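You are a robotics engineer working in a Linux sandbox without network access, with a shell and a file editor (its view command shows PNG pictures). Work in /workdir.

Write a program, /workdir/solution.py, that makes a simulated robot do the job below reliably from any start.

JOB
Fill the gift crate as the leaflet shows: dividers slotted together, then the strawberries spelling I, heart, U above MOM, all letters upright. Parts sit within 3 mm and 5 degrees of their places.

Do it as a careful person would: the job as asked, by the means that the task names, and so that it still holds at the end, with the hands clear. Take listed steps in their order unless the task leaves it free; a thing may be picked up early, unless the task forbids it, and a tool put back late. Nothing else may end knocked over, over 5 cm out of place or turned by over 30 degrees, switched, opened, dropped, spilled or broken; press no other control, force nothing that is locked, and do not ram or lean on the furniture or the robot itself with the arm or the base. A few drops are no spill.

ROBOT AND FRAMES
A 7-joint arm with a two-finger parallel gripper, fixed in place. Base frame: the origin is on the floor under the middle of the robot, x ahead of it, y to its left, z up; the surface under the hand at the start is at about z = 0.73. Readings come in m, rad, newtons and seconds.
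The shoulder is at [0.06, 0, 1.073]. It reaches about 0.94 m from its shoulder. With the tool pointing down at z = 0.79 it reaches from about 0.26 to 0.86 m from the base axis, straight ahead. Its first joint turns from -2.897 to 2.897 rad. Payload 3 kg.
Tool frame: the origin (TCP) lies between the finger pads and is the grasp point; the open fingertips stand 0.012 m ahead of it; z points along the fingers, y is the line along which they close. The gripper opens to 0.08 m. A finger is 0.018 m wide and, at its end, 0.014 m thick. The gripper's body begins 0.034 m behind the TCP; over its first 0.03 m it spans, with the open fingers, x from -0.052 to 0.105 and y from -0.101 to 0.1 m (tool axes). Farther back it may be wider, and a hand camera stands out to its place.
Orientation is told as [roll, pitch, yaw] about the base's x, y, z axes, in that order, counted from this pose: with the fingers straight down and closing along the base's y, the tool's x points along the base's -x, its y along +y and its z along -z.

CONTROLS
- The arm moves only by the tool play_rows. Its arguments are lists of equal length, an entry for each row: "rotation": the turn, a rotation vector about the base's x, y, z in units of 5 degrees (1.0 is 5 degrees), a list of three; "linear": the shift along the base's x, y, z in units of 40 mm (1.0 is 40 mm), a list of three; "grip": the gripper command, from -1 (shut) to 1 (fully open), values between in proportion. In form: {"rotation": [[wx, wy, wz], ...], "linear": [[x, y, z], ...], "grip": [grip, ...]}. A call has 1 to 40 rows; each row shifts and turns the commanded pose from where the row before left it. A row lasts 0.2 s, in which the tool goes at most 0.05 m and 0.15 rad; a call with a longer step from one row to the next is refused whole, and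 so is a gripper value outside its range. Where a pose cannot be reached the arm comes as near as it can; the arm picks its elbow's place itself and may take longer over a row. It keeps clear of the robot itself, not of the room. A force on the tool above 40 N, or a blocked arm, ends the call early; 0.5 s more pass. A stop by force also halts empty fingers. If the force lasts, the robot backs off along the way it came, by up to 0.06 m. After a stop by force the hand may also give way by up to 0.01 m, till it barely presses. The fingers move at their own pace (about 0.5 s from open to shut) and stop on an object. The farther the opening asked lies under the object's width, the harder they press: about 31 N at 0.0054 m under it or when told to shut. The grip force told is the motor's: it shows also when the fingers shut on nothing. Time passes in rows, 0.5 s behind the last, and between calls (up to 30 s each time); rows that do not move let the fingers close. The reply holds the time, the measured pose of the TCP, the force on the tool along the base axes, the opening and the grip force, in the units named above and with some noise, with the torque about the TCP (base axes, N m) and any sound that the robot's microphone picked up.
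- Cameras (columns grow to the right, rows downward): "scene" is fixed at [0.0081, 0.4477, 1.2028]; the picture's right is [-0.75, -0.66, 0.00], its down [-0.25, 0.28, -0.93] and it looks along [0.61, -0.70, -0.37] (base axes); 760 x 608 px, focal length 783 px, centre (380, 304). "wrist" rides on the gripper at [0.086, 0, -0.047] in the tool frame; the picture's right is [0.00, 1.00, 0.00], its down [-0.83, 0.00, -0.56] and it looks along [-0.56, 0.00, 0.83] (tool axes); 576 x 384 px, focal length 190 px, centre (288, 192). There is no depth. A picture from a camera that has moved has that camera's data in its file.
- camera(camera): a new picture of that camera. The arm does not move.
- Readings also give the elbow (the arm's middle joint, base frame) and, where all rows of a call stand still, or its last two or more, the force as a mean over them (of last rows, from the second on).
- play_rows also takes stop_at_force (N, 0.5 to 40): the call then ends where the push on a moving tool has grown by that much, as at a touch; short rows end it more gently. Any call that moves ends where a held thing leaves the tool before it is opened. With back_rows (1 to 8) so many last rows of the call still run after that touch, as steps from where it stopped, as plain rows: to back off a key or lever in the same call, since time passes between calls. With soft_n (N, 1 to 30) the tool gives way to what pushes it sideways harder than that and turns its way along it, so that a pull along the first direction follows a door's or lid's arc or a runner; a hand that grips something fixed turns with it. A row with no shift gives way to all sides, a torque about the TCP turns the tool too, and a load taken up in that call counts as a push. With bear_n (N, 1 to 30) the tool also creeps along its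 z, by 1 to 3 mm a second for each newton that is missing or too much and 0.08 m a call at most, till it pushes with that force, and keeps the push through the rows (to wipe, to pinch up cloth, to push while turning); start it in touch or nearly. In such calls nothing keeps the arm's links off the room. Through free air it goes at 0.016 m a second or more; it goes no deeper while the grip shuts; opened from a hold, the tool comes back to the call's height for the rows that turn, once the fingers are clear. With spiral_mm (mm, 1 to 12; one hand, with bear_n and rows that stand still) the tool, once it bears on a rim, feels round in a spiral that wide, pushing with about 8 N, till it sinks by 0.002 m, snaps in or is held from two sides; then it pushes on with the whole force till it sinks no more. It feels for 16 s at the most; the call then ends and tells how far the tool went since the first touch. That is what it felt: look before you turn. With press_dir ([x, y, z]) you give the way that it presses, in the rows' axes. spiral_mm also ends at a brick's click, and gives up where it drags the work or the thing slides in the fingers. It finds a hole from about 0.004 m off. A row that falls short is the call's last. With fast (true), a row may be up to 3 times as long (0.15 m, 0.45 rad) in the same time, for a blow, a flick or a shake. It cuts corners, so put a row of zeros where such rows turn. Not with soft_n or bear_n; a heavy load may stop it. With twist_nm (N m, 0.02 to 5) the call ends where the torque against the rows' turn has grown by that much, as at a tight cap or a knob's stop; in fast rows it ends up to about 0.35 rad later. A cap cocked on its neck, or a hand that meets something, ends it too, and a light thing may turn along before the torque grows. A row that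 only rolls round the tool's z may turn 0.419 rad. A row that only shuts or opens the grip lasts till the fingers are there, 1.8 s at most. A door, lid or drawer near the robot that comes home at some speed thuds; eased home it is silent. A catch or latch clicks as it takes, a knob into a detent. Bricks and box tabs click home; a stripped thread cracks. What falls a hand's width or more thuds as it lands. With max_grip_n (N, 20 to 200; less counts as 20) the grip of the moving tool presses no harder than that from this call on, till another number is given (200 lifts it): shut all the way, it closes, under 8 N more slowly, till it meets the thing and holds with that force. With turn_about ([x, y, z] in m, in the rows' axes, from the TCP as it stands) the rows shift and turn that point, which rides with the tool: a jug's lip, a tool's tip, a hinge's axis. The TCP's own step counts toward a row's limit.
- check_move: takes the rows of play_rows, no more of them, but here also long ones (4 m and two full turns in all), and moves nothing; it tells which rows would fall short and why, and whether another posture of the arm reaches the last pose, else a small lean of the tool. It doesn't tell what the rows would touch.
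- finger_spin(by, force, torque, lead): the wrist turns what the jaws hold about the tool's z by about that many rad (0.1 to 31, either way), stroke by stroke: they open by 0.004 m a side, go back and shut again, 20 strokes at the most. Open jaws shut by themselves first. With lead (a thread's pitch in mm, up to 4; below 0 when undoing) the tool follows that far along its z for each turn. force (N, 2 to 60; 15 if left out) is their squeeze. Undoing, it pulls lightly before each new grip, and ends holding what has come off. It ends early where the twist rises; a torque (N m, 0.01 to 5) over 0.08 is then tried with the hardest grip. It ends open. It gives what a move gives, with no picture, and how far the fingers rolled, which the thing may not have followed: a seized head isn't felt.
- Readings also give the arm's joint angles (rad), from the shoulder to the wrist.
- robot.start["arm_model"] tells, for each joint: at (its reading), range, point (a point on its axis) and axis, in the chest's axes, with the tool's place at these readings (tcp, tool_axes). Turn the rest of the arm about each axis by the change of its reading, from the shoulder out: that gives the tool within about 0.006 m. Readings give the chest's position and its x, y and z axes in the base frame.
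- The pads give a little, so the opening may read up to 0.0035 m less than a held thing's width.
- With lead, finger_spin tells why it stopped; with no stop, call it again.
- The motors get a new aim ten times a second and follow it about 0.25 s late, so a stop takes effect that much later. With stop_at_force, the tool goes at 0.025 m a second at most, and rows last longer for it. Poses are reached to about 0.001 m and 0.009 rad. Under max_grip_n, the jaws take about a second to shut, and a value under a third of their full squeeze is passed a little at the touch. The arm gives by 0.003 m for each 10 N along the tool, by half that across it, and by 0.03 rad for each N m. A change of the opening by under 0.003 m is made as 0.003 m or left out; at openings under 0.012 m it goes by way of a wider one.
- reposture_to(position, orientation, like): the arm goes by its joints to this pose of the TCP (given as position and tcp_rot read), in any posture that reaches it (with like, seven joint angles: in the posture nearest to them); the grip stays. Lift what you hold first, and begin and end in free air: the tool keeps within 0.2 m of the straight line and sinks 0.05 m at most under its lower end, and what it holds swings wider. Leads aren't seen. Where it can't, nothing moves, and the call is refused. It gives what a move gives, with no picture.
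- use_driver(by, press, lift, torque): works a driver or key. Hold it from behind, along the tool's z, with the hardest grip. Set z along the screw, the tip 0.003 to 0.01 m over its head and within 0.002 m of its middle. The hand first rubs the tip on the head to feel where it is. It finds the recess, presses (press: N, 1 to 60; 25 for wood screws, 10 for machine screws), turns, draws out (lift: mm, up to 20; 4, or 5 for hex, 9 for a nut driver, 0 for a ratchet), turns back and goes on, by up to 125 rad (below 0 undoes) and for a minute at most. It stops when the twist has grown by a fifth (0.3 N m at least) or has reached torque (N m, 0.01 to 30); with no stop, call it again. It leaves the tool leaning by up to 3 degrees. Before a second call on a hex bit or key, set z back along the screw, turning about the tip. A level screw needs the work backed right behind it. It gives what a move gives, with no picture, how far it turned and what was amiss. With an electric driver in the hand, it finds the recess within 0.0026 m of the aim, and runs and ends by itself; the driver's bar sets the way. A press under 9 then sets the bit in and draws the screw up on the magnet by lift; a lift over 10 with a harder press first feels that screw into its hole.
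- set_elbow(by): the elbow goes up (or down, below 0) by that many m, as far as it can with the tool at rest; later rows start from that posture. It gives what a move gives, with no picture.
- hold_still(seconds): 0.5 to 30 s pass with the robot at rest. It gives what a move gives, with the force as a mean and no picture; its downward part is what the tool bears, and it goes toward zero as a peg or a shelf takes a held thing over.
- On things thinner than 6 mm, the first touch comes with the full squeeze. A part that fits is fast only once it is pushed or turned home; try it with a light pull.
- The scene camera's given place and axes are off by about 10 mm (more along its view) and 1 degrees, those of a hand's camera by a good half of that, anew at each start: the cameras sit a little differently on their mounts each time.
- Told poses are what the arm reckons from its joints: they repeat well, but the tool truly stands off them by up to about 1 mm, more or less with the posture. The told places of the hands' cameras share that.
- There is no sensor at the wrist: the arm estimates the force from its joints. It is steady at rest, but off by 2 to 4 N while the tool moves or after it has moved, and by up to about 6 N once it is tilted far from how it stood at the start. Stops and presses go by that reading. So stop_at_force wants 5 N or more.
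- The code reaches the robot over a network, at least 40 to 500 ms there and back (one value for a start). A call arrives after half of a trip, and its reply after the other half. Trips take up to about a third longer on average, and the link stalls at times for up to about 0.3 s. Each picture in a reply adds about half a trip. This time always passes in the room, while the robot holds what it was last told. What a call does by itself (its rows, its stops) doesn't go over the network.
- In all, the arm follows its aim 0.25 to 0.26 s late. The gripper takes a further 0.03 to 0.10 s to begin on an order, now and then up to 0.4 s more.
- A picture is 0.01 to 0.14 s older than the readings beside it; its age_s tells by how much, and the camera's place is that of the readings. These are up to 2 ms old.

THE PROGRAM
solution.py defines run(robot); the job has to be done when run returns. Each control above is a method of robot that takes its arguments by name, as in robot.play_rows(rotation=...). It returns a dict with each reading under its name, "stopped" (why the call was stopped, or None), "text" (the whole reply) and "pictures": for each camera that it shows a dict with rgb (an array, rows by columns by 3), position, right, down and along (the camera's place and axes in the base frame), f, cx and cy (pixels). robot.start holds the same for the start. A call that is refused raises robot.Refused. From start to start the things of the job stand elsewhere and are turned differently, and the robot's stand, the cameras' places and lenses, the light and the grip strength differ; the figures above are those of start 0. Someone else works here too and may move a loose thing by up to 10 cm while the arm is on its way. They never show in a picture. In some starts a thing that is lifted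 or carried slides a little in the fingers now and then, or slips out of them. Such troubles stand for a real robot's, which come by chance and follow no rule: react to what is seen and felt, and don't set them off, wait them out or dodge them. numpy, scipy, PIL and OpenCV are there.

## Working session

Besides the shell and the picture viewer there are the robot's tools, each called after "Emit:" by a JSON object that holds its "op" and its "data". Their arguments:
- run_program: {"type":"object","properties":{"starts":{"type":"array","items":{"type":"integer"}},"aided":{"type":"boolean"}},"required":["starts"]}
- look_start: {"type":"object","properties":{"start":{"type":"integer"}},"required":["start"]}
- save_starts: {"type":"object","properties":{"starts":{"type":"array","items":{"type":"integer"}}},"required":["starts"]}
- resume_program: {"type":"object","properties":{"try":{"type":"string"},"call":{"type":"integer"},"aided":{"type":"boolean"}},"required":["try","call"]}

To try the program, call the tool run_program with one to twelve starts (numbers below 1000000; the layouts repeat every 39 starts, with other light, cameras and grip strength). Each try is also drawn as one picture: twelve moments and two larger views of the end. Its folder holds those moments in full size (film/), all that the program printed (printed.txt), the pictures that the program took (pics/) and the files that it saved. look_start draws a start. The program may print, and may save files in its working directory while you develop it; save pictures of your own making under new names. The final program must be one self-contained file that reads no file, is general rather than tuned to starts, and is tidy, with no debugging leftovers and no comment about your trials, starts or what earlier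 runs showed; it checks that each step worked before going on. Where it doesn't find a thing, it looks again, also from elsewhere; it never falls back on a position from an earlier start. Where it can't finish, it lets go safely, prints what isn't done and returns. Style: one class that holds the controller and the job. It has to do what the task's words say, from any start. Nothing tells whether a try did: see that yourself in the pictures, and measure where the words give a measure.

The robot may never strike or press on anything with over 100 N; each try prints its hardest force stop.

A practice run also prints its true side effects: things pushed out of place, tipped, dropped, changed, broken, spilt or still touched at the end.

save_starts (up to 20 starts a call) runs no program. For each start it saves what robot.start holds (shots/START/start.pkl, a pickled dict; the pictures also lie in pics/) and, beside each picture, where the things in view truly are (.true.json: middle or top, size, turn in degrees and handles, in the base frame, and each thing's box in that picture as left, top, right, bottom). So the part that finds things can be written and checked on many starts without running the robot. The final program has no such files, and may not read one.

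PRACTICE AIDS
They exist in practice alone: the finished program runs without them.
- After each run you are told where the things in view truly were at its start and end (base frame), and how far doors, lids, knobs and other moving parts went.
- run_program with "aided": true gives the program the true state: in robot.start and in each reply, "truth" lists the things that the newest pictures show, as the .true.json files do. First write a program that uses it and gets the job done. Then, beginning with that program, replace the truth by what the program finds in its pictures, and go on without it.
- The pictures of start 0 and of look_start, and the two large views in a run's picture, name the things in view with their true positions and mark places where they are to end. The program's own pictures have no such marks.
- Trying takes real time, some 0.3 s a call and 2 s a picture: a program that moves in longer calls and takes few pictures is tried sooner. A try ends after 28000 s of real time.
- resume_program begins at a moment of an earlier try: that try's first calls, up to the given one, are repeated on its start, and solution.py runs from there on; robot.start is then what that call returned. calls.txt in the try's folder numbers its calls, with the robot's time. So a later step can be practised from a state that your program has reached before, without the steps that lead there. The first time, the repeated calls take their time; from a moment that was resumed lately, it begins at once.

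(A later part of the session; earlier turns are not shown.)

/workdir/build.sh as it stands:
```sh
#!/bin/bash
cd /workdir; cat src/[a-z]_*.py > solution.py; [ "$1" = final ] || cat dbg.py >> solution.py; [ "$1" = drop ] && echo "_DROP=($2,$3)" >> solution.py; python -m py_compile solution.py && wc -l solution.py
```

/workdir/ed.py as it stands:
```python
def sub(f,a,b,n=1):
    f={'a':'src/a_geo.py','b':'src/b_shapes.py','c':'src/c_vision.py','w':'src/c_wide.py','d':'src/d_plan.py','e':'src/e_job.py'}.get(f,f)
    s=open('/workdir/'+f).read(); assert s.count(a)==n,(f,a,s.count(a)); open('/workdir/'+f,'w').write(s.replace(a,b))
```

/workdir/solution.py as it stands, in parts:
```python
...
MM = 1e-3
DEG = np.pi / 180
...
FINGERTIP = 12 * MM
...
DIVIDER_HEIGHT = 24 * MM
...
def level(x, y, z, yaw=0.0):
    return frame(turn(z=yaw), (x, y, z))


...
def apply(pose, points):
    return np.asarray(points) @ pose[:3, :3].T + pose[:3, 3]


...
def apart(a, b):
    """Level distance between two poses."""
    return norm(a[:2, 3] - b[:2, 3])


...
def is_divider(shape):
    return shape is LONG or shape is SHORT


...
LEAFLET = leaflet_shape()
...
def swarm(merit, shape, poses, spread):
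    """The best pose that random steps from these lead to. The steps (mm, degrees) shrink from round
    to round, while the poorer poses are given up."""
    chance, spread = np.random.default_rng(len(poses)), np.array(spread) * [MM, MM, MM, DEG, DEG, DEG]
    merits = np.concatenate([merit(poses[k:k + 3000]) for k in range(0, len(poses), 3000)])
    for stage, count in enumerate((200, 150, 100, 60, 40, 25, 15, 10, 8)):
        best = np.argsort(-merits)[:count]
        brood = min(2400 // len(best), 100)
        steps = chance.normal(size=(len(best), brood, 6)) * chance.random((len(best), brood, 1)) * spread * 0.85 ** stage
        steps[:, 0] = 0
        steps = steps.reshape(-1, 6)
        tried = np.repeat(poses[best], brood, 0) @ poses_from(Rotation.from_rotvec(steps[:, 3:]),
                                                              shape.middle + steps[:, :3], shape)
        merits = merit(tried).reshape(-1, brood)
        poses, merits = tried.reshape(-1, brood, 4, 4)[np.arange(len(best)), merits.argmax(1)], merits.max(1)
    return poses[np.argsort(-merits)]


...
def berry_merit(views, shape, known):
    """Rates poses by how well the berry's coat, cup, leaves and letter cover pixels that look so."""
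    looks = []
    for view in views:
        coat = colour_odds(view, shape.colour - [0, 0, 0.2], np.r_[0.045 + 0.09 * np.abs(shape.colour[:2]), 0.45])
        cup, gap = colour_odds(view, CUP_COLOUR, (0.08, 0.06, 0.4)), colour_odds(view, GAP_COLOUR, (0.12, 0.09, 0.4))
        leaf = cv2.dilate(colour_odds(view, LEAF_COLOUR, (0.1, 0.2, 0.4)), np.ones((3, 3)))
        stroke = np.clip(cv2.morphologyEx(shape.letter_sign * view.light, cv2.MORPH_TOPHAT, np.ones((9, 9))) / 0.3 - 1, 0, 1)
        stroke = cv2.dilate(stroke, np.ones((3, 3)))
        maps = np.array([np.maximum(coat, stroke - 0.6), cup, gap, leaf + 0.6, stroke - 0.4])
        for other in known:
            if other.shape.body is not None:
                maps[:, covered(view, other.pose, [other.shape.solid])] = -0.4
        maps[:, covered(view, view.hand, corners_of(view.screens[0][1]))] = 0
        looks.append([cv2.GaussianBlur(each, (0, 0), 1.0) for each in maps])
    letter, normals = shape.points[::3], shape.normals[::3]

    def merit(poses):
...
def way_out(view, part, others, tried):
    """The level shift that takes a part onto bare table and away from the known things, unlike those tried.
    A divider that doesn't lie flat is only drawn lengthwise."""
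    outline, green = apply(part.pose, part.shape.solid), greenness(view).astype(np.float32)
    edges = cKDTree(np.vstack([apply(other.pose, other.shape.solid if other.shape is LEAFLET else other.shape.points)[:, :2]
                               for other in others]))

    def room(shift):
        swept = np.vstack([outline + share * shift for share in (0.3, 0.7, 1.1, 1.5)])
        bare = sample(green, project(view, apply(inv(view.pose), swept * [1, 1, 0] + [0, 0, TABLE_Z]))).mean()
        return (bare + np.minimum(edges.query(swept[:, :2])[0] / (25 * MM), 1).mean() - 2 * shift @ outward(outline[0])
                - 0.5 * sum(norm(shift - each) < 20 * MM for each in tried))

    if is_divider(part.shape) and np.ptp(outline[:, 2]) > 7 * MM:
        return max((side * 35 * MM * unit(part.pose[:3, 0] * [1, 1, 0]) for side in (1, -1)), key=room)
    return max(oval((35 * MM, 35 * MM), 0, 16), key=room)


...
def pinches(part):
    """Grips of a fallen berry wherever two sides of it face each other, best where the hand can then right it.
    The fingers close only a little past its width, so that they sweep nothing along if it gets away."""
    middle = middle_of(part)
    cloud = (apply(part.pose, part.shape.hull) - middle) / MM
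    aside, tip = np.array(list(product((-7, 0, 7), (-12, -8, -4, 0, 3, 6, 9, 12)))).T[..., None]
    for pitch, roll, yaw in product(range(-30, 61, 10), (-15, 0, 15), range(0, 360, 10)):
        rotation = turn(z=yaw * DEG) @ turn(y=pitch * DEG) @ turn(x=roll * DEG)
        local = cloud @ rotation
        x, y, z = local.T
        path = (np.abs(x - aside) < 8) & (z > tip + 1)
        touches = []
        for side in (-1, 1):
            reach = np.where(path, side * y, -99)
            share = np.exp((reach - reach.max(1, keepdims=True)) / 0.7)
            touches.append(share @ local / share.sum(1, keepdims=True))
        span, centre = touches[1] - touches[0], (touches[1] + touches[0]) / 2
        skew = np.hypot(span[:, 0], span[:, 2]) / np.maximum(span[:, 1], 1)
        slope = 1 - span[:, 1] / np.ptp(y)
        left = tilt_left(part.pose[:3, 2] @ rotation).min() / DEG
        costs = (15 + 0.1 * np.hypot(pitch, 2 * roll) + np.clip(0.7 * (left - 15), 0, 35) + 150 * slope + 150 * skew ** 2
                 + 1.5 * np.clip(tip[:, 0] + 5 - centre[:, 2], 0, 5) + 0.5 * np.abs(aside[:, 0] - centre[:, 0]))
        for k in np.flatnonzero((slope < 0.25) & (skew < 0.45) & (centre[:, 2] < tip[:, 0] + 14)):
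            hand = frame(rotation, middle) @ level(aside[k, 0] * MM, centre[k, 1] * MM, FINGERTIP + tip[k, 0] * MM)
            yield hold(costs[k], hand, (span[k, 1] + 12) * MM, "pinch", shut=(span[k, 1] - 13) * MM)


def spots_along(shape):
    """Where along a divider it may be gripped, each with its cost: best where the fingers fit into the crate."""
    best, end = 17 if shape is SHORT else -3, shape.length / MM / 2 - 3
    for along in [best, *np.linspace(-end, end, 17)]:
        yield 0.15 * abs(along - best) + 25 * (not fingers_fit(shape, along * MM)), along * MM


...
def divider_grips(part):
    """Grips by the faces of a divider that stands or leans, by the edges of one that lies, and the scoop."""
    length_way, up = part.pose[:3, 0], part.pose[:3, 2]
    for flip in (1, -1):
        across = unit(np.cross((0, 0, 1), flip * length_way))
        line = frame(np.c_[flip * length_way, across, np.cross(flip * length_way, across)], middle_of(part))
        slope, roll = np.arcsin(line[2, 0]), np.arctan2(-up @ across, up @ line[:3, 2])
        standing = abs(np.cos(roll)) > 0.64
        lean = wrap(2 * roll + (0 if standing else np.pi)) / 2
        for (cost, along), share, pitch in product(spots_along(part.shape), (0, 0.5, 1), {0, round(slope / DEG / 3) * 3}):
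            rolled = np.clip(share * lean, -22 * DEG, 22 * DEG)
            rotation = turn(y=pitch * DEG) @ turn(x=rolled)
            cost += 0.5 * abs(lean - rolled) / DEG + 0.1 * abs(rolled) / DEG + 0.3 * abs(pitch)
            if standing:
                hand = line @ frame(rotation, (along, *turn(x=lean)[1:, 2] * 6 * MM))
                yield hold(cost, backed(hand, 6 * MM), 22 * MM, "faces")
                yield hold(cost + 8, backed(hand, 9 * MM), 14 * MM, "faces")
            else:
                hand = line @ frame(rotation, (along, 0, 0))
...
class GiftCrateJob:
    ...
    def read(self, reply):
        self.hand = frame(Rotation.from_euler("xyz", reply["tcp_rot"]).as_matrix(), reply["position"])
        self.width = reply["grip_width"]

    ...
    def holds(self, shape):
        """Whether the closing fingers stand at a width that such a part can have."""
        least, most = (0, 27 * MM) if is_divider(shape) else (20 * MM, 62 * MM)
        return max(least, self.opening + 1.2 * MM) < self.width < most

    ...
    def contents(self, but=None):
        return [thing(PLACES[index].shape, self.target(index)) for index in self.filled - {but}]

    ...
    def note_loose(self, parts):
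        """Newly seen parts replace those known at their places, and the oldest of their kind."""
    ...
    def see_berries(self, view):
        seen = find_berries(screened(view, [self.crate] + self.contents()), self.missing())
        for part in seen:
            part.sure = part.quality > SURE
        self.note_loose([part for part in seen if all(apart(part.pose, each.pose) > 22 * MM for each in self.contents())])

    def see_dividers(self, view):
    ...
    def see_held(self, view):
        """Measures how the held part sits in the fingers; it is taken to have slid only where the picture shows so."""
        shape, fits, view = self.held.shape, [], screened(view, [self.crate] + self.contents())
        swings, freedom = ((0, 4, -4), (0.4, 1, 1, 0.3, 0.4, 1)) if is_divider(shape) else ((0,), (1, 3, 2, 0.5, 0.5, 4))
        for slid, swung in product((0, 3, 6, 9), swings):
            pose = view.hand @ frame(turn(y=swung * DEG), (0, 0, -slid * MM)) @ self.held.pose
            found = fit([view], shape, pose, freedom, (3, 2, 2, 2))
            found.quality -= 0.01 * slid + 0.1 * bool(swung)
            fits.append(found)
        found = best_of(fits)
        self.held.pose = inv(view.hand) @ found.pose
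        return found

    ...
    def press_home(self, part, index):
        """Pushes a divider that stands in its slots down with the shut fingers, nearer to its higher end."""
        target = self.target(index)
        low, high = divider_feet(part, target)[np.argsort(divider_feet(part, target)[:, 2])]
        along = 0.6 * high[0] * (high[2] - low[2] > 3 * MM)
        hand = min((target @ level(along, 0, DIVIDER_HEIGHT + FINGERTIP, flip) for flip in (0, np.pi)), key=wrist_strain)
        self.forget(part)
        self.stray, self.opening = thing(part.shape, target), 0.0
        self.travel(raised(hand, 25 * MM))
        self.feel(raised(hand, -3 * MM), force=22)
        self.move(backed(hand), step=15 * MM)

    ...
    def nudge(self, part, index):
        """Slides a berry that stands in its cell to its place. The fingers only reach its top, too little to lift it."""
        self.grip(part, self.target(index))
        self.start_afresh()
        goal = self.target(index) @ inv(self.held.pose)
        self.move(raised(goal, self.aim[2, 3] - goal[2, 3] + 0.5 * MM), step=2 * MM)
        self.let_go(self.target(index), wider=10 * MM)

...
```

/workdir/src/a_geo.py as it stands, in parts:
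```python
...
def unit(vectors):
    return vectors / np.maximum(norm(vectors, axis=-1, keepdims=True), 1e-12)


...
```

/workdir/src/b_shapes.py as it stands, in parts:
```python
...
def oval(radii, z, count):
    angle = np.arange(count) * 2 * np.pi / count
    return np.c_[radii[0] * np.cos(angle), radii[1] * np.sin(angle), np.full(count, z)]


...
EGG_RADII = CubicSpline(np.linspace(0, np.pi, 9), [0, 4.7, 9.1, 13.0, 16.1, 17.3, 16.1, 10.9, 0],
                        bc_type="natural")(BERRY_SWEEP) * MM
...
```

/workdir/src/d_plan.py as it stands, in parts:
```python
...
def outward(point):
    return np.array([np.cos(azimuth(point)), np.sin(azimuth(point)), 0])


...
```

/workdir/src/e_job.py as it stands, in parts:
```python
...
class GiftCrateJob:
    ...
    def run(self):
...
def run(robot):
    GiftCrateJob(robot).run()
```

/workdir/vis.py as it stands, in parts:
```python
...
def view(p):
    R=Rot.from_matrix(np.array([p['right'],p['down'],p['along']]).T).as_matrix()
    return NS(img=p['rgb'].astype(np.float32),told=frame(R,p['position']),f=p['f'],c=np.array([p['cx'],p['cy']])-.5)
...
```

```bash
cd /workdir && cat > /tmp/p2.py <<'P'
from ed import sub
sub('e','(20 * MM, 62 * MM)','(21 * MM, 62 * MM)')
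sub('w','''        steps = chance.normal(size=(len(best), brood, 6)) * chance.random((len(best), brood, 1)) * spread * 0.85 ** stage
''','''        steps = chance.normal(size=(len(best), brood, 6)) * chance.random((len(best), brood, 1))
        steps *= spread * 0.85 ** stage
''')
sub('w','''        stroke = np.clip(cv2.morphologyEx(shape.letter_sign * view.light, cv2.MORPH_TOPHAT, np.ones((9, 9))) / 0.3 - 1, 0, 1)
        stroke = cv2.dilate(stroke, np.ones((3, 3)))
''','''        stroke = cv2.morphologyEx(shape.letter_sign * view.light, cv2.MORPH_TOPHAT, np.ones((9, 9)))
        stroke = cv2.dilate(np.clip(stroke / 0.3 - 1, 0, 1), np.ones((3, 3)))
''')
sub('d','''    edges = cKDTree(np.vstack([apply(other.pose, other.shape.solid if other.shape is LEAFLET else other.shape.points)[:, :2]
                               for other in others]))
''','''    edges = [apply(other.pose, other.shape.solid if other.shape is LEAFLET else other.shape.points) for other in others]
    edges = cKDTree(np.vstack(edges)[:, :2])
''')
sub('d','''        costs = (15 + 0.1 * np.hypot(pitch, 2 * roll) + np.clip(0.7 * (left - 15), 0, 35) + 150 * slope + 150 * skew ** 2
''','''        costs = (15 + 0.1 * np.hypot(pitch, 2 * roll) + np.clip(0.7 * (left - 15), 0, 35) + 150 * (slope + skew ** 2)
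''')
sub('d','''        for (cost, along), share, pitch in product(spots_along(part.shape), (0, 0.5, 1), {0, round(slope / DEG / 3) * 3}):
''','''        pitches = {0, round(slope / DEG / 3) * 3}
        for (cost, along), share, pitch in product(spots_along(part.shape), (0, 0.5, 1), pitches):
''')
sub('e','''        self.note_loose([part for part in seen if all(apart(part.pose, each.pose) > 22 * MM for each in self.contents())])
''','''        placed = self.contents()
        self.note_loose([part for part in seen if all(apart(part.pose, each.pose) > 22 * MM for each in placed)])
''')
sub('e','''        swings, freedom = ((0, 4, -4), (0.4, 1, 1, 0.3, 0.4, 1)) if is_divider(shape) else ((0,), (1, 3, 2, 0.5, 0.5, 4))
''','''        swings = (0, 4, -4) if is_divider(shape) else (0,)
        freedom = (0.4, 1, 1, 0.3, 0.4, 1) if is_divider(shape) else (1, 3, 2, 0.5, 0.5, 4)
''')
sub('e','''        hand = min((target @ level(along, 0, DIVIDER_HEIGHT + FINGERTIP, flip) for flip in (0, np.pi)), key=wrist_strain)
''','''        hands = [target @ level(along, 0, DIVIDER_HEIGHT + FINGERTIP, flip) for flip in (0, np.pi)]
        hand = min(hands, key=wrist_strain)
''')
sub('e','''        """Slides a berry that stands in its cell to its place. The fingers only reach its top, too little to lift it."""''',
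'''        """Slides a berry within its cell to its place. The fingers only reach its top, too little to lift it."""''')
P
PYTHONPATH=. python /tmp/p2.py; ./build.sh final; awk 'length>120{print FILENAME": "FNR": "length}' src/*.py
cat > lint.py <<'P'
import ast,re,collections
src=open('/workdir/solution.py').read(); t=ast.parse(src)
loads=collections.Counter(n.id for n in ast.walk(t) if isinstance(n,ast.Name) and isinstance(n.ctx,ast.Load))
attrs=collections.Counter(n.attr for n in ast.walk(t) if isinstance(n,ast.Attribute) and isinstance(n.ctx,ast.Load))
for n in t.body:
    if isinstance(n,ast.FunctionDef) and not loads[n.name]: print('unused fn',n.name)
    if isinstance(n,ast.Assign):
        for x in ast.walk(n):
            if isinstance(x,ast.Name) and isinstance(x.ctx,ast.Store) and not loads[x.id]: print('unused const',x.id)
    if isinstance(n,(ast.Import,ast.ImportFrom)):
        for a in n.names:
            if not loads[a.asname or a.name]: print('unused import',a.name)
    if isinstance(n,ast.ClassDef):
        for m in n.body:
            if isinstance(m,ast.FunctionDef) and not attrs[m.name]: print('unused method',m.name)
import builtins
glob={x.id for n in t.body if isinstance(n,ast.Assign) for x in ast.walk(n) if isinstance(x,ast.Name) and isinstance(x.ctx,ast.Store)}|{n.name for n in t.body if isinstance(n,(ast.FunctionDef,ast.ClassDef))}|{a.asname or a.name for n in t.body if isinstance(n,(ast.Import,ast.ImportFrom)) for a in n.names}|set(dir(builtins))
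tops=[n for n in t.body if isinstance(n,ast.FunctionDef)]+[m for n in t.body if isinstance(n,ast.ClassDef) for m in n.body if isinstance(m,ast.FunctionDef)]
for f in tops:
    L={n.id for n in ast.walk(f) if isinstance(n,ast.Name) and isinstance(n.ctx,ast.Load)}
    S={n.id for n in ast.walk(f) if isinstance(n,ast.Name) and isinstance(n.ctx,ast.Store)}|{a.arg for a in ast.walk(f) if isinstance(a,ast.arg)}|{n.name for n in ast.walk(f) if isinstance(n,ast.FunctionDef) and n is not f}|{n.name for n in ast.walk(f) if isinstance(n,ast.ExceptHandler) and n.name}
    for s in S-L-{'_','self'}: print('unused local',f.name,s)
    for s in L-S-glob: print('UNDEFINED',f.name,s)
    for s in S&glob-set(dir(builtins)): print('shadows',f.name,s)
for n in ast.walk(t):
    if isinstance(n,ast.Call) and getattr(n.func,'id','')=='SimpleNamespace':
        for k in n.keywords:
            if k.arg and not attrs[k.arg]: print('unused field',k.arg)
    if isinstance(n,ast.Attribute) and isinstance(n.ctx,ast.Store) and not attrs[n.attr]: print('unused attr',n.attr)
P
python lint.py
```

```text
1912 solution.py
unused method __init__
shadows turn y
shadows turn x
shadows level yaw
shadows level y
shadows level x
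shadows apart a
shadows swing_between a
shadows blocked a
shadows crate_shape a
shadows crate_shape y
shadows crate_shape x
shadows rack_shape a
shadows rack_shape y
shadows rack_shape x
shadows leaflet_shape x
shadows divider_shape a
shadows divider_shape y
shadows divider_shape x
shadows egg_radius y
shadows behind_berry y
shadows behind_berry x
shadows berry_form outward
shadows berry_shape a
shadows finger_boxes x
shadows thing shape
shadows is_divider shape
shadows mirrored y
shadows mirrored x
shadows berry_edges run
shadows berry_edges shape
shadows visible_edges shape
shadows match_edges shape
shadows fit shape
shadows level_grid y
shadows level_grid x
shadows search shape
shadows from_above y
shadows from_above x
shadows disc_mean y
shadows disc_mean x
shadows find_crate_near yaw
shadows find_crate yaw
shadows find_crate y
shadows find_crate x
shadows find_leaflet yaw
shadows find_leaflet y
shadows find_leaflet x
shadows find_divider_near shape
shadows find_divider_near yaw
shadows find_divider_near x
shadows find_rack yaw
shadows find_rack y
shadows find_rack x
shadows colour_misfit shape
shadows likeness shape
shadows fit_berry shape
shadows find_berry_near yaw
shadows find_berry_near shape
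shadows roundness y
shadows roundness x
shadows find_berries shape
shadows find_berries y
shadows find_berries x
shadows poses_from shape
shadows swarm shape
shadows berry_merit shape
shadows face_points x
shadows face_points shape
shadows divider_merit shape
shadows pose_rating shape
shadows scattered shape
shadows notch_contrast shape
shadows divider_judge shape
shadows berry_judge shape
shadows find_anyhow shape
shadows grips_across roll
shadows grips_across yaw
shadows grips_across pitch
shadows pinches yaw
shadows pinches x
shadows pinches y
shadows pinches pitch
shadows pinches roll
shadows spots_along shape
shadows fingers_fit shape
shadows divider_grips roll
shadows divider_grips pitch
shadows play a
shadows holds shape
shadows unfold y
shadows unfold x
shadows found shape
shadows note_loose shape
shadows look_over pitch
shadows calibrate pitch
shadows see_part a
shadows see_held shape
shadows search_for shape
shadows goals shape
shadows drag yaw
shadows is_ready shape
shadows lay_on_rim shape
shadows park shape
shadows advance shape
shadows run shape
unused field signs
unused field signs
```

```bash
cd /workdir && cat > /tmp/p3.py <<'P'
from ed import sub
sub('b','''    outward = oval((1, 1), 0, 40)[:, [0, 2, 1]]
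    egg = EGG_RADII[:, None, None] * outward +''','''    spokes = oval((1, 1), 0, 40)[:, [0, 2, 1]]
    egg = EGG_RADII[:, None, None] * spokes +''')
sub('b','unit(outward - np','unit(spokes - np')
sub('b','[outward[::5]','[spokes[::5]')
sub('c','''    run = np.r_[0, np.cumsum(norm(np.diff(unit(ring - eye), axis=0), axis=1))]
    even = np.linspace(0, run[-1], 64, endpoint=False)
    rings = [np.stack([np.interp(even, run, ring[:, k])''','''    arc = np.r_[0, np.cumsum(norm(np.diff(unit(ring - eye), axis=0), axis=1))]
    even = np.linspace(0, arc[-1], 64, endpoint=False)
    rings = [np.stack([np.interp(even, arc, ring[:, k])''')
sub('c','''        return SimpleNamespace(points=points, pixels=pixels, normals=normals, signs=signs,
                               offsets=signs, weights=signs)''','''        return SimpleNamespace(points=points, pixels=pixels, normals=normals, offsets=np.zeros(0), weights=np.zeros(0))''')
sub('c','normals=normals, signs=signs, offsets=offsets, weights=weights)','normals=normals, offsets=offsets, weights=weights)')
P
PYTHONPATH=. python /tmp/p3.py; ./build.sh final; python lint.py | grep -v shadows;  awk 'length>120{print FILENAME": "FNR": "length}' src/*.py; ./build.sh
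```

```text
1911 solution.py
unused method __init__
unused fn run
2007 solution.py
```

Emit:
{"op": "run_program", "data": {"starts": [100,101,102,103,104,105,114,115,116,117]}}

```text
start 100: the program ran to its end; ended at 396 s after 221 calls; force stops 0; side effects: none; picture: runs/029_start100/film.png
truly, at the start (base frame, m): gift crate middle [0.446, 0.487, 0.745], turned -125.0 degrees; long divider middle [0.342, 0.672, 0.75], turned -51.0 degrees; short divider middle [0.28, 0.622, 0.75], turned -51.0 degrees; short divider middle [0.311, 0.647, 0.75], turned -51.0 degrees; white letter strawberry middle [0.7, 0.226, 0.753], turned -37.0 degrees; red heart strawberry middle [0.658, 0.296, 0.753], turned 43.0 degrees; pink letter strawberry middle [0.674, 0.385, 0.752], turned -43.0 degrees; brown letter strawberry middle [0.718, 0.331, 0.753], turned -63.0 degrees; beige letter strawberry middle [0.762, 0.277, 0.753], turned -29.0 degrees; brown letter strawberry middle [0.588, 0.205, 0.749], turned -79.0 degrees; divider rack middle [0.311, 0.647, 0.738], turned -51.0 degrees
truly, at the end (base frame, m): gift crate middle [0.448, 0.489, 0.745], turned -125.0 degrees; long divider middle [0.448, 0.489, 0.748], turned -125.0 degrees; short divider middle [0.464, 0.512, 0.748], turned -35.0 degrees; short divider middle [0.432, 0.467, 0.748], turned -35.0 degrees; white letter strawberry middle [0.386, 0.465, 0.755], turned 55.0 degrees; red heart strawberry middle [0.421, 0.509, 0.755], turned 56.0 degrees; pink letter strawberry middle [0.453, 0.555, 0.754], turned 55.0 degrees; brown letter strawberry middle [0.443, 0.425, 0.755], turned 56.0 degrees; beige letter strawberry middle [0.476, 0.471, 0.755], turned 56.0 degrees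; brown letter strawberry middle [0.508, 0.517, 0.755], turned 56.0 degrees; divider rack middle [0.311, 0.647, 0.738], turned -51.0 degrees; crate leaflet middle [0.664, 0.65, 0.863], turned -49.0 degrees; baking tray middle [0.686, 0.305, 0.735], turned -51.0 degrees
The crate is filled.
calls 221 pics 66 cpu 31

start 101: the program ran to its end; ended at 370 s after 206 calls; force stops 0; side effects: none; picture: runs/029_start101/film.png
truly, at the start (base frame, m): gift crate middle [0.57, -0.15, 0.745], turned -12.0 degrees; long divider middle [0.661, 0.095, 0.75], turned -90.0 degrees; short divider middle [0.581, 0.095, 0.75], turned -90.0 degrees; short divider middle [0.621, 0.095, 0.75], turned -90.0 degrees; white letter strawberry middle [0.512, -0.408, 0.749], turned -154.0 degrees; red heart strawberry middle [0.607, -0.335, 0.753], turned -107.0 degrees; pink letter strawberry middle [0.687, -0.329, 0.752], turned -79.0 degrees; brown letter strawberry middle [0.691, -0.4, 0.753], turned -99.0 degrees; beige letter strawberry middle [0.719, -0.474, 0.753], turned -66.0 degrees; brown letter strawberry middle [0.623, -0.442, 0.753], turned -168.0 degrees; divider rack middle [0.621, 0.095, 0.738], turned -90.0 degrees
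truly, at the end (base frame, m): gift crate middle [0.575, -0.149, 0.745], turned -12.0 degrees; long divider middle [0.575, -0.15, 0.748], turned 168.0 degrees; short divider middle [0.547, -0.143, 0.748], turned -102.0 degrees; short divider middle [0.602, -0.156, 0.748], turned -102.0 degrees; white letter strawberry middle [0.528, -0.104, 0.755], turned -12.0 degrees; red heart strawberry middle [0.583, -0.115, 0.755], turned -11.0 degrees; pink letter strawberry middle [0.637, -0.127, 0.754], turned -12.0 degrees; brown letter strawberry middle [0.514, -0.17, 0.755], turned -11.0 degrees; beige letter strawberry middle [0.569, -0.181, 0.755], turned -13.0 degrees; brown letter strawberry middle [0.623, -0.193, 0.755], turned -12.0 degrees; divider rack middle [0.623, 0.095, 0.738], turned -90.0 degrees; crate leaflet middle [0.889, -0.148, 0.863], turned -87.0 degrees; baking tray middle [0.65, -0.402, 0.735], turned -87.0 degrees
The crate is filled.
calls 206 pics 62 cpu 33

start 102: the program ran to its end; ended at 590 s after 316 calls; force stops 0; side effects: none; picture: runs/029_start102/film.png
truly, at the start (base frame, m): gift crate middle [0.487, 0.385, 0.745], turned 20.0 degrees; long divider middle [0.4, 0.605, 0.75], turned -45.0 degrees; short divider middle [0.344, 0.549, 0.75], turned -45.0 degrees; short divider middle [0.372, 0.577, 0.75], turned -45.0 degrees; white letter strawberry middle [0.738, 0.185, 0.753], turned -93.0 degrees; red heart strawberry middle [0.571, 0.237, 0.749], turned -136.0 degrees; pink letter strawberry middle [0.709, 0.351, 0.752], turned -39.0 degrees; brown letter strawberry middle [0.757, 0.299, 0.753], turned -59.0 degrees; beige letter strawberry middle [0.804, 0.248, 0.753], turned -25.0 degrees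; brown letter strawberry middle [0.698, 0.245, 0.753], turned -42.0 degrees; divider rack middle [0.372, 0.577, 0.738], turned -45.0 degrees; baking tray middle [0.726, 0.271, 0.735], turned -47.0 degrees; crate leaflet middle [0.735, 0.626, 0.863], turned -40.0 degrees
truly, at the end (base frame, m): gift crate middle [0.491, 0.385, 0.745], turned 20.0 degrees; long divider middle [0.491, 0.385, 0.748], turned -160.0 degrees; short divider middle [0.464, 0.376, 0.748], turned -70.0 degrees; short divider middle [0.517, 0.395, 0.748], turned -70.0 degrees; white letter strawberry middle [0.426, 0.399, 0.755], turned 20.0 degrees; red heart strawberry middle [0.478, 0.418, 0.755], turned 21.0 degrees; pink letter strawberry middle [0.531, 0.437, 0.754], turned 21.0 degrees; brown letter strawberry middle [0.554, 0.372, 0.755], turned 21.0 degrees; beige letter strawberry middle [0.503, 0.354, 0.755], turned 18.0 degrees; brown letter strawberry middle [0.451, 0.335, 0.755], turned 20.0 degrees; divider rack middle [0.372, 0.577, 0.738], turned -45.0 degrees; baking tray middle [0.727, 0.272, 0.735], turned -47.0 degrees; crate leaflet middle [0.735, 0.626, 0.863], turned -40.0 degrees
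berry U: it slipped out of the fingers
berry U: the fingers met something on their way down
berry U: it slipped out of the fingers
The crate is filled.
calls 316 pics 94 cpu 73

start 103: the program ran to its end; ended at 393 s after 206 calls; force stops 0; side effects: none; picture: runs/029_start103/film.png
truly, at the start (base frame, m): gift crate middle [0.616, -0.06, 0.745], turned 113.0 degrees; long divider middle [0.67, 0.179, 0.75], turned -100.0 degrees; short divider middle [0.592, 0.192, 0.75], turned -100.0 degrees; short divider middle [0.631, 0.186, 0.75], turned -100.0 degrees; white letter strawberry middle [0.597, -0.415, 0.753], turned -76.0 degrees; red heart strawberry middle [0.513, -0.267, 0.749], turned 60.0 degrees; pink letter strawberry middle [0.678, -0.275, 0.752], turned -82.0 degrees; brown letter strawberry middle [0.677, -0.345, 0.753], turned -102.0 degrees; beige letter strawberry middle [0.677, -0.414, 0.753], turned -68.0 degrees; brown letter strawberry middle [0.594, -0.291, 0.753], turned 164.0 degrees; baking tray middle [0.636, -0.345, 0.735], turned -90.0 degrees
truly, at the end (base frame, m): gift crate middle [0.618, -0.055, 0.745], turned 113.0 degrees; long divider middle [0.618, -0.055, 0.748], turned -67.0 degrees; short divider middle [0.629, -0.081, 0.748], turned -157.0 degrees; short divider middle [0.607, -0.03, 0.748], turned -157.0 degrees; white letter strawberry middle [0.629, 0.01, 0.755], turned -67.0 degrees; red heart strawberry middle [0.65, -0.041, 0.755], turned -66.0 degrees; pink letter strawberry middle [0.673, -0.093, 0.754], turned -67.0 degrees; brown letter strawberry middle [0.611, -0.119, 0.755], turned -66.0 degrees; beige letter strawberry middle [0.588, -0.067, 0.755], turned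 -66.0 degrees; brown letter strawberry middle [0.566, -0.017, 0.755], turned -67.0 degrees; crate leaflet middle [0.898, -0.112, 0.863], turned -86.0 degrees; divider rack middle [0.631, 0.186, 0.738], turned -100.0 degrees; baking tray middle [0.636, -0.345, 0.735], turned -90.0 degrees
The crate is filled.
calls 206 pics 62 cpu 30

start 104: the program ran to its end; ended at 559 s after 267 calls; force stops 0; side effects: none; picture: runs/029_start104/film.png
truly, at the start (base frame, m): gift crate middle [0.449, 0.406, 0.745], turned 26.0 degrees; long divider middle [0.365, 0.641, 0.75], turned -45.0 degrees; short divider middle [0.308, 0.584, 0.75], turned -45.0 degrees; short divider middle [0.337, 0.612, 0.75], turned -45.0 degrees; white letter strawberry middle [0.716, 0.2, 0.753], turned -31.0 degrees; red heart strawberry middle [0.617, 0.298, 0.753], turned -65.0 degrees; pink letter strawberry middle [0.673, 0.355, 0.752], turned -37.0 degrees; brown letter strawberry middle [0.723, 0.306, 0.753], turned -57.0 degrees; beige letter strawberry middle [0.786, 0.247, 0.753], turned 115.0 degrees; brown letter strawberry middle [0.579, 0.222, 0.749], turned 139.0 degrees; divider rack middle [0.337, 0.612, 0.738], turned -45.0 degrees
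truly, at the end (base frame, m): gift crate middle [0.446, 0.408, 0.745], turned 26.0 degrees; long divider middle [0.446, 0.408, 0.748], turned -154.0 degrees; short divider middle [0.421, 0.396, 0.748], turned -64.0 degrees; short divider middle [0.472, 0.42, 0.748], turned -64.0 degrees; white letter strawberry middle [0.379, 0.415, 0.755], turned 26.0 degrees; red heart strawberry middle [0.431, 0.439, 0.755], turned 27.0 degrees; pink letter strawberry middle [0.482, 0.463, 0.754], turned 27.0 degrees; brown letter strawberry middle [0.512, 0.403, 0.755], turned 27.0 degrees; beige letter strawberry middle [0.461, 0.38, 0.755], turned 26.0 degrees; brown letter strawberry middle [0.411, 0.353, 0.755], turned 27.0 degrees; divider rack middle [0.336, 0.612, 0.738], turned -45.0 degrees; crate leaflet middle [0.708, 0.582, 0.863], turned -41.0 degrees; baking tray middle [0.694, 0.276, 0.735], turned -45.0 degrees
berry M: it is no longer where it was
The crate is filled.
calls 267 pics 81 cpu 46

start 105: the program ran to its end; ended at 426 s after 221 calls; force stops 0; side effects: none; picture: runs/029_start105/film.png
truly, at the start (base frame, m): gift crate middle [0.634, -0.021, 0.745], turned 62.0 degrees; long divider middle [0.664, 0.207, 0.75], turned -91.0 degrees; short divider middle [0.584, 0.208, 0.75], turned -91.0 degrees; short divider middle [0.624, 0.208, 0.75], turned -91.0 degrees; white letter strawberry middle [0.512, -0.242, 0.749], turned -147.0 degrees; red heart strawberry middle [0.609, -0.234, 0.753], turned -108.0 degrees; pink letter strawberry middle [0.689, -0.23, 0.752], turned -80.0 degrees; brown letter strawberry middle [0.691, -0.301, 0.753], turned -100.0 degrees; beige letter strawberry middle [0.712, -0.373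, 0.753], turned -62.0 degrees; brown letter strawberry middle [0.611, -0.303, 0.753], turned -83.0 degrees; divider rack middle [0.624, 0.208, 0.738], turned -91.0 degrees
truly, at the end (base frame, m): gift crate middle [0.541, -0.016, 0.745], turned 61.0 degrees; long divider middle [0.541, -0.016, 0.748], turned -119.0 degrees; short divider middle [0.554, 0.009, 0.748], turned 151.0 degrees; short divider middle [0.528, -0.04, 0.748], turned 151.0 degrees; white letter strawberry middle [0.599, 0.017, 0.755], turned -119.0 degrees; red heart strawberry middle [0.573, -0.033, 0.755], turned -118.0 degrees; pink letter strawberry middle [0.545, -0.082, 0.754], turned -118.0 degrees; brown letter strawberry middle [0.485, -0.049, 0.755], turned -119.0 degrees; beige letter strawberry middle [0.512, 0.0, 0.755], turned -118.0 degrees; brown letter strawberry middle [0.54, 0.049, 0.755], turned -119.0 degrees; divider rack middle [0.625, 0.207, 0.738], turned -92.0 degrees; baking tray middle [0.65, -0.302, 0.735], turned -88.0 degrees; crate leaflet middle [0.912, 0.006, 0.863], turned -95.0 degrees
long divider: the views of the crate don't agree
The crate is filled.
calls 221 pics 69 cpu 40

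start 114: the program ran to its end; ended at 656 s after 319 calls; force stops 0; side effects: none; picture: runs/029_start114/film.png
truly, at the start (base frame, m): gift crate middle [0.607, -0.136, 0.745], turned -70.0 degrees; long divider middle [0.665, 0.096, 0.75], turned -95.0 degrees; short divider middle [0.586, 0.103, 0.75], turned -95.0 degrees; short divider middle [0.625, 0.1, 0.75], turned -95.0 degrees; white letter strawberry middle [0.618, -0.453, 0.753], turned -27.0 degrees; red heart strawberry middle [0.617, -0.347, 0.753], turned -108.0 degrees; pink letter strawberry middle [0.697, -0.344, 0.752], turned -80.0 degrees; brown letter strawberry middle [0.699, -0.414, 0.753], turned -100.0 degrees; beige letter strawberry middle [0.712, -0.485, 0.753], turned -171.0 degrees; brown letter strawberry middle [0.512, -0.327, 0.749], turned 129.0 degrees; divider rack middle [0.625, 0.1, 0.738], turned -95.0 degrees
truly, at the end (base frame, m): gift crate middle [0.602, -0.135, 0.745], turned -69.0 degrees; long divider middle [0.602, -0.135, 0.748], turned -69.0 degrees; short divider middle [0.612, -0.162, 0.748], turned -159.0 degrees; short divider middle [0.592, -0.109, 0.748], turned -159.0 degrees; white letter strawberry middle [0.615, -0.07, 0.755], turned -68.0 degrees; red heart strawberry middle [0.635, -0.124, 0.755], turned -70.0 degrees; pink letter strawberry middle [0.654, -0.176, 0.754], turned -69.0 degrees; brown letter strawberry middle [0.592, -0.2, 0.755], turned -69.0 degrees; beige letter strawberry middle [0.571, -0.148, 0.755], turned -68.0 degrees; brown letter strawberry middle [0.551, -0.095, 0.755], turned -68.0 degrees; divider rack middle [0.625, 0.1, 0.738], turned -94.0 degrees; crate leaflet middle [0.901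, -0.085, 0.863], turned -81.0 degrees; baking tray middle [0.658, -0.415, 0.735], turned -88.0 degrees
long divider: it slipped out of the fingers
The crate is filled.
calls 319 pics 94 cpu 49

start 115: the program ran to its end; ended at 420 s after 220 calls; force stops 0; side effects: none; picture: runs/029_start115/film.png
truly, at the start (base frame, m): gift crate middle [0.525, 0.441, 0.745], turned -128.0 degrees; long divider middle [0.364, 0.717, 0.75], turned -43.0 degrees; short divider middle [0.309, 0.658, 0.75], turned -43.0 degrees; short divider middle [0.337, 0.687, 0.75], turned -43.0 degrees; white letter strawberry middle [0.629, 0.239, 0.749], turned 162.0 degrees; red heart strawberry middle [0.653, 0.334, 0.753], turned -65.0 degrees; pink letter strawberry middle [0.709, 0.391, 0.752], turned -37.0 degrees; brown letter strawberry middle [0.759, 0.341, 0.753], turned -57.0 degrees; beige letter strawberry middle [0.833, 0.303, 0.753], turned -122.0 degrees; brown letter strawberry middle [0.743, 0.226, 0.753], turned -89.0 degrees; divider rack middle [0.337, 0.687, 0.738], turned -43.0 degrees
truly, at the end (base frame, m): gift crate middle [0.523, 0.445, 0.745], turned -128.0 degrees; long divider middle [0.523, 0.444, 0.748], turned -128.0 degrees; short divider middle [0.506, 0.422, 0.748], turned -38.0 degrees; short divider middle [0.54, 0.467, 0.748], turned -38.0 degrees; white letter strawberry middle [0.46, 0.422, 0.755], turned 51.0 degrees; red heart strawberry middle [0.495, 0.466, 0.755], turned 53.0 degrees; pink letter strawberry middle [0.528, 0.511, 0.754], turned 53.0 degrees; brown letter strawberry middle [0.513, 0.381, 0.755], turned 53.0 degrees; beige letter strawberry middle [0.548, 0.424, 0.755], turned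 53.0 degrees; brown letter strawberry middle [0.582, 0.468, 0.755], turned 52.0 degrees; baking tray middle [0.729, 0.312, 0.735], turned -45.0 degrees; crate leaflet middle [0.733, 0.67, 0.863], turned -56.0 degrees; divider rack middle [0.336, 0.687, 0.738], turned -43.0 degrees
berry U: it is no longer where it was
The crate is filled.
calls 220 pics 69 cpu 42

start 116: the program ran to its end; ended at 472 s after 206 calls; force stops 0; side effects: none; picture: runs/029_start116/film.png
truly, at the start (base frame, m): gift crate middle [0.526, 0.414, 0.745], turned -30.0 degrees; long divider middle [0.402, 0.614, 0.75], turned -47.0 degrees; short divider middle [0.344, 0.559, 0.75], turned -47.0 degrees; short divider middle [0.373, 0.587, 0.75], turned -47.0 degrees; white letter strawberry middle [0.651, 0.259, 0.753], turned -73.0 degrees; red heart strawberry middle [0.649, 0.146, 0.749], turned -126.0 degrees; pink letter strawberry middle [0.726, 0.339, 0.752], turned -87.0 degrees; brown letter strawberry middle [0.759, 0.27, 0.753], turned -57.0 degrees; beige letter strawberry middle [0.798, 0.185, 0.753], turned -157.0 degrees; brown letter strawberry middle [0.702, 0.214, 0.753], turned -40.0 degrees; baking tray middle [0.729, 0.241, 0.735], turned -45.0 degrees
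truly, at the end (base frame, m): gift crate middle [0.527, 0.416, 0.745], turned -30.0 degrees; long divider middle [0.527, 0.416, 0.748], turned -30.0 degrees; short divider middle [0.551, 0.401, 0.748], turned -120.0 degrees; short divider middle [0.503, 0.43, 0.748], turned -120.0 degrees; white letter strawberry middle [0.495, 0.474, 0.755], turned -30.0 degrees; red heart strawberry middle [0.546, 0.445, 0.755], turned -29.0 degrees; pink letter strawberry middle [0.593, 0.417, 0.754], turned -30.0 degrees; brown letter strawberry middle [0.559, 0.359, 0.755], turned -30.0 degrees; beige letter strawberry middle [0.511, 0.387, 0.755], turned -31.0 degrees; brown letter strawberry middle [0.462, 0.416, 0.755], turned -30.0 degrees; crate leaflet middle [0.699, 0.615, 0.863], turned -52.0 degrees; divider rack middle [0.373, 0.587, 0.738], turned -47.0 degrees; baking tray middle [0.729, 0.241, 0.735], turned -45.0 degrees
The crate is filled.
calls 206 pics 62 cpu 33

start 117: the program ran to its end; ended at 485 s after 265 calls; force stops 0; side effects: none; picture: runs/029_start117/film.png
truly, at the start (base frame, m): gift crate middle [0.587, -0.119, 0.745], turned 2.0 degrees; long divider middle [0.663, 0.081, 0.75], turned -85.0 degrees; short divider middle [0.583, 0.074, 0.75], turned -85.0 degrees; short divider middle [0.623, 0.078, 0.75], turned -85.0 degrees; white letter strawberry middle [0.513, -0.274, 0.749], turned 82.0 degrees; red heart strawberry middle [0.597, -0.255, 0.749], turned -101.0 degrees; pink letter strawberry middle [0.678, -0.325, 0.752], turned -82.0 degrees; brown letter strawberry middle [0.677, -0.395, 0.753], turned -102.0 degrees; beige letter strawberry middle [0.698, -0.477, 0.753], turned 94.0 degrees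; brown letter strawberry middle [0.57, -0.396, 0.753], turned 121.0 degrees; divider rack middle [0.623, 0.078, 0.738], turned -85.0 degrees
truly, at the end (base frame, m): gift crate middle [0.591, -0.112, 0.745], turned 2.0 degrees; long divider middle [0.591, -0.113, 0.748], turned -178.0 degrees; short divider middle [0.619, -0.112, 0.748], turned -88.0 degrees; short divider middle [0.563, -0.114, 0.748], turned -88.0 degrees; white letter strawberry middle [0.648, -0.147, 0.755], turned -178.0 degrees; red heart strawberry middle [0.592, -0.147, 0.755], turned -177.0 degrees; pink letter strawberry middle [0.537, -0.148, 0.754], turned -177.0 degrees; brown letter strawberry middle [0.535, -0.08, 0.755], turned -178.0 degrees; beige letter strawberry middle [0.59, -0.081, 0.755], turned -177.0 degrees; brown letter strawberry middle [0.647, -0.079, 0.755], turned -179.0 degrees; divider rack middle [0.624, 0.078, 0.738], turned -86.0 degrees; crate leaflet middle [0.871, -0.078, 0.863], turned -84.0 degrees; baking tray middle [0.636, -0.395, 0.735], turned -90.0 degrees
berry heart: it is no longer where it was
The crate is filled.
calls 265 pics 81 cpu 49
```

View /workdir/runs/029_start100/film.png

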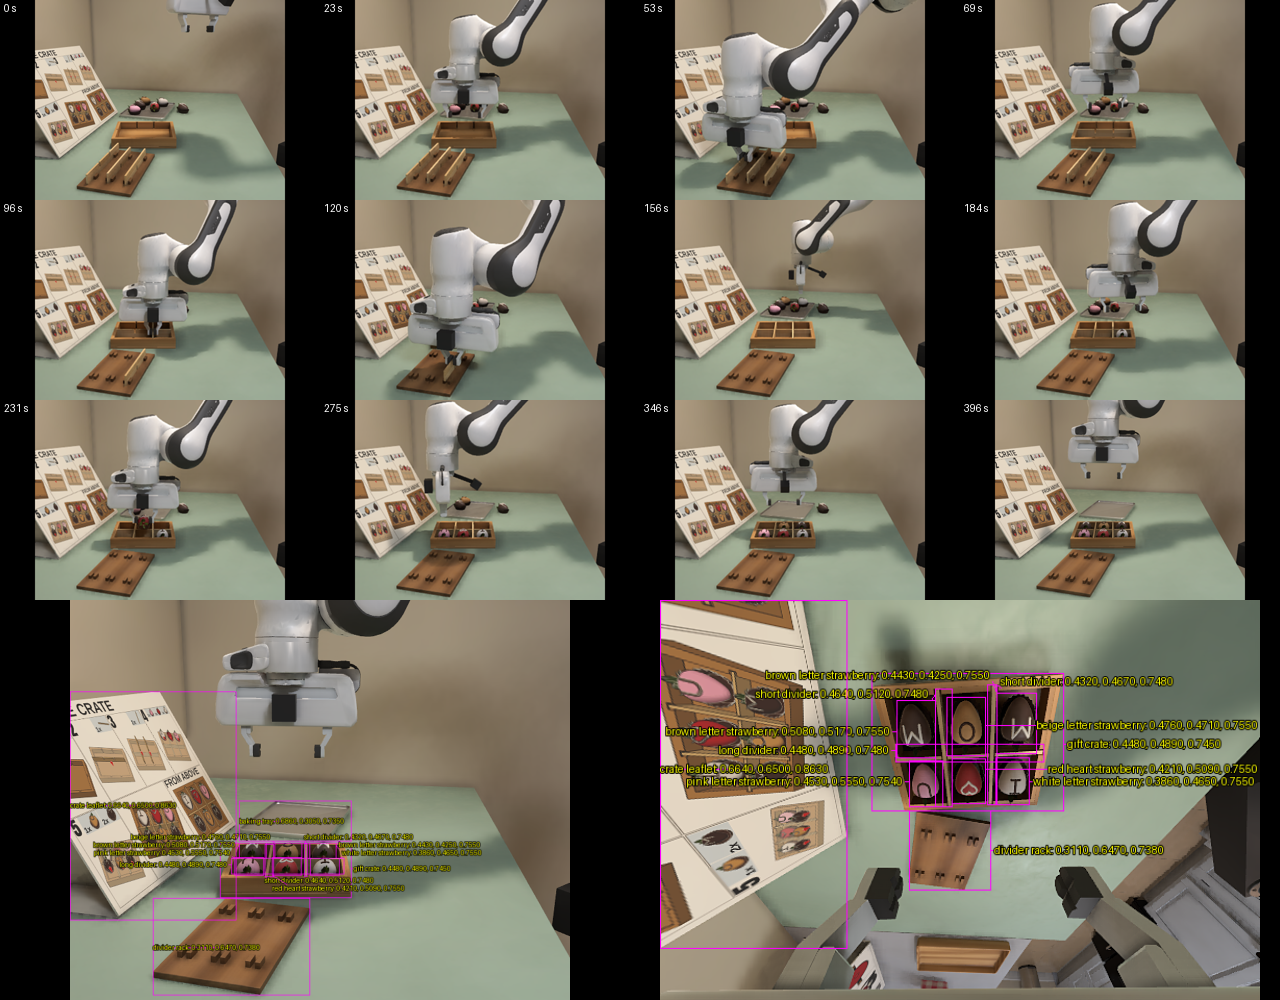

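```bash
cd /workdir && ls runs/029_start100 runs/029_start100/film; cat runs/029_start100/printed.txt; tail -3 runs/029_start100/calls.txt
```

```text
runs/029_start100:
calls.txt
film
film.png
log.pkl
pics
printed.txt
solution.py
trace.txt

runs/029_start100/film:
00_0s.png
01_23s.png
02_53s.png
03_69s.png
04_96s.png
05_120s.png
06_156s.png
07_184s.png
08_231s.png
09_275s.png
10_346s.png
11_396s.png
The crate is filled.
calls 221 pics 66 cpu 31
219 393.6 s play_rows
220 393.7 s camera
221 395.7 s play_rows
```

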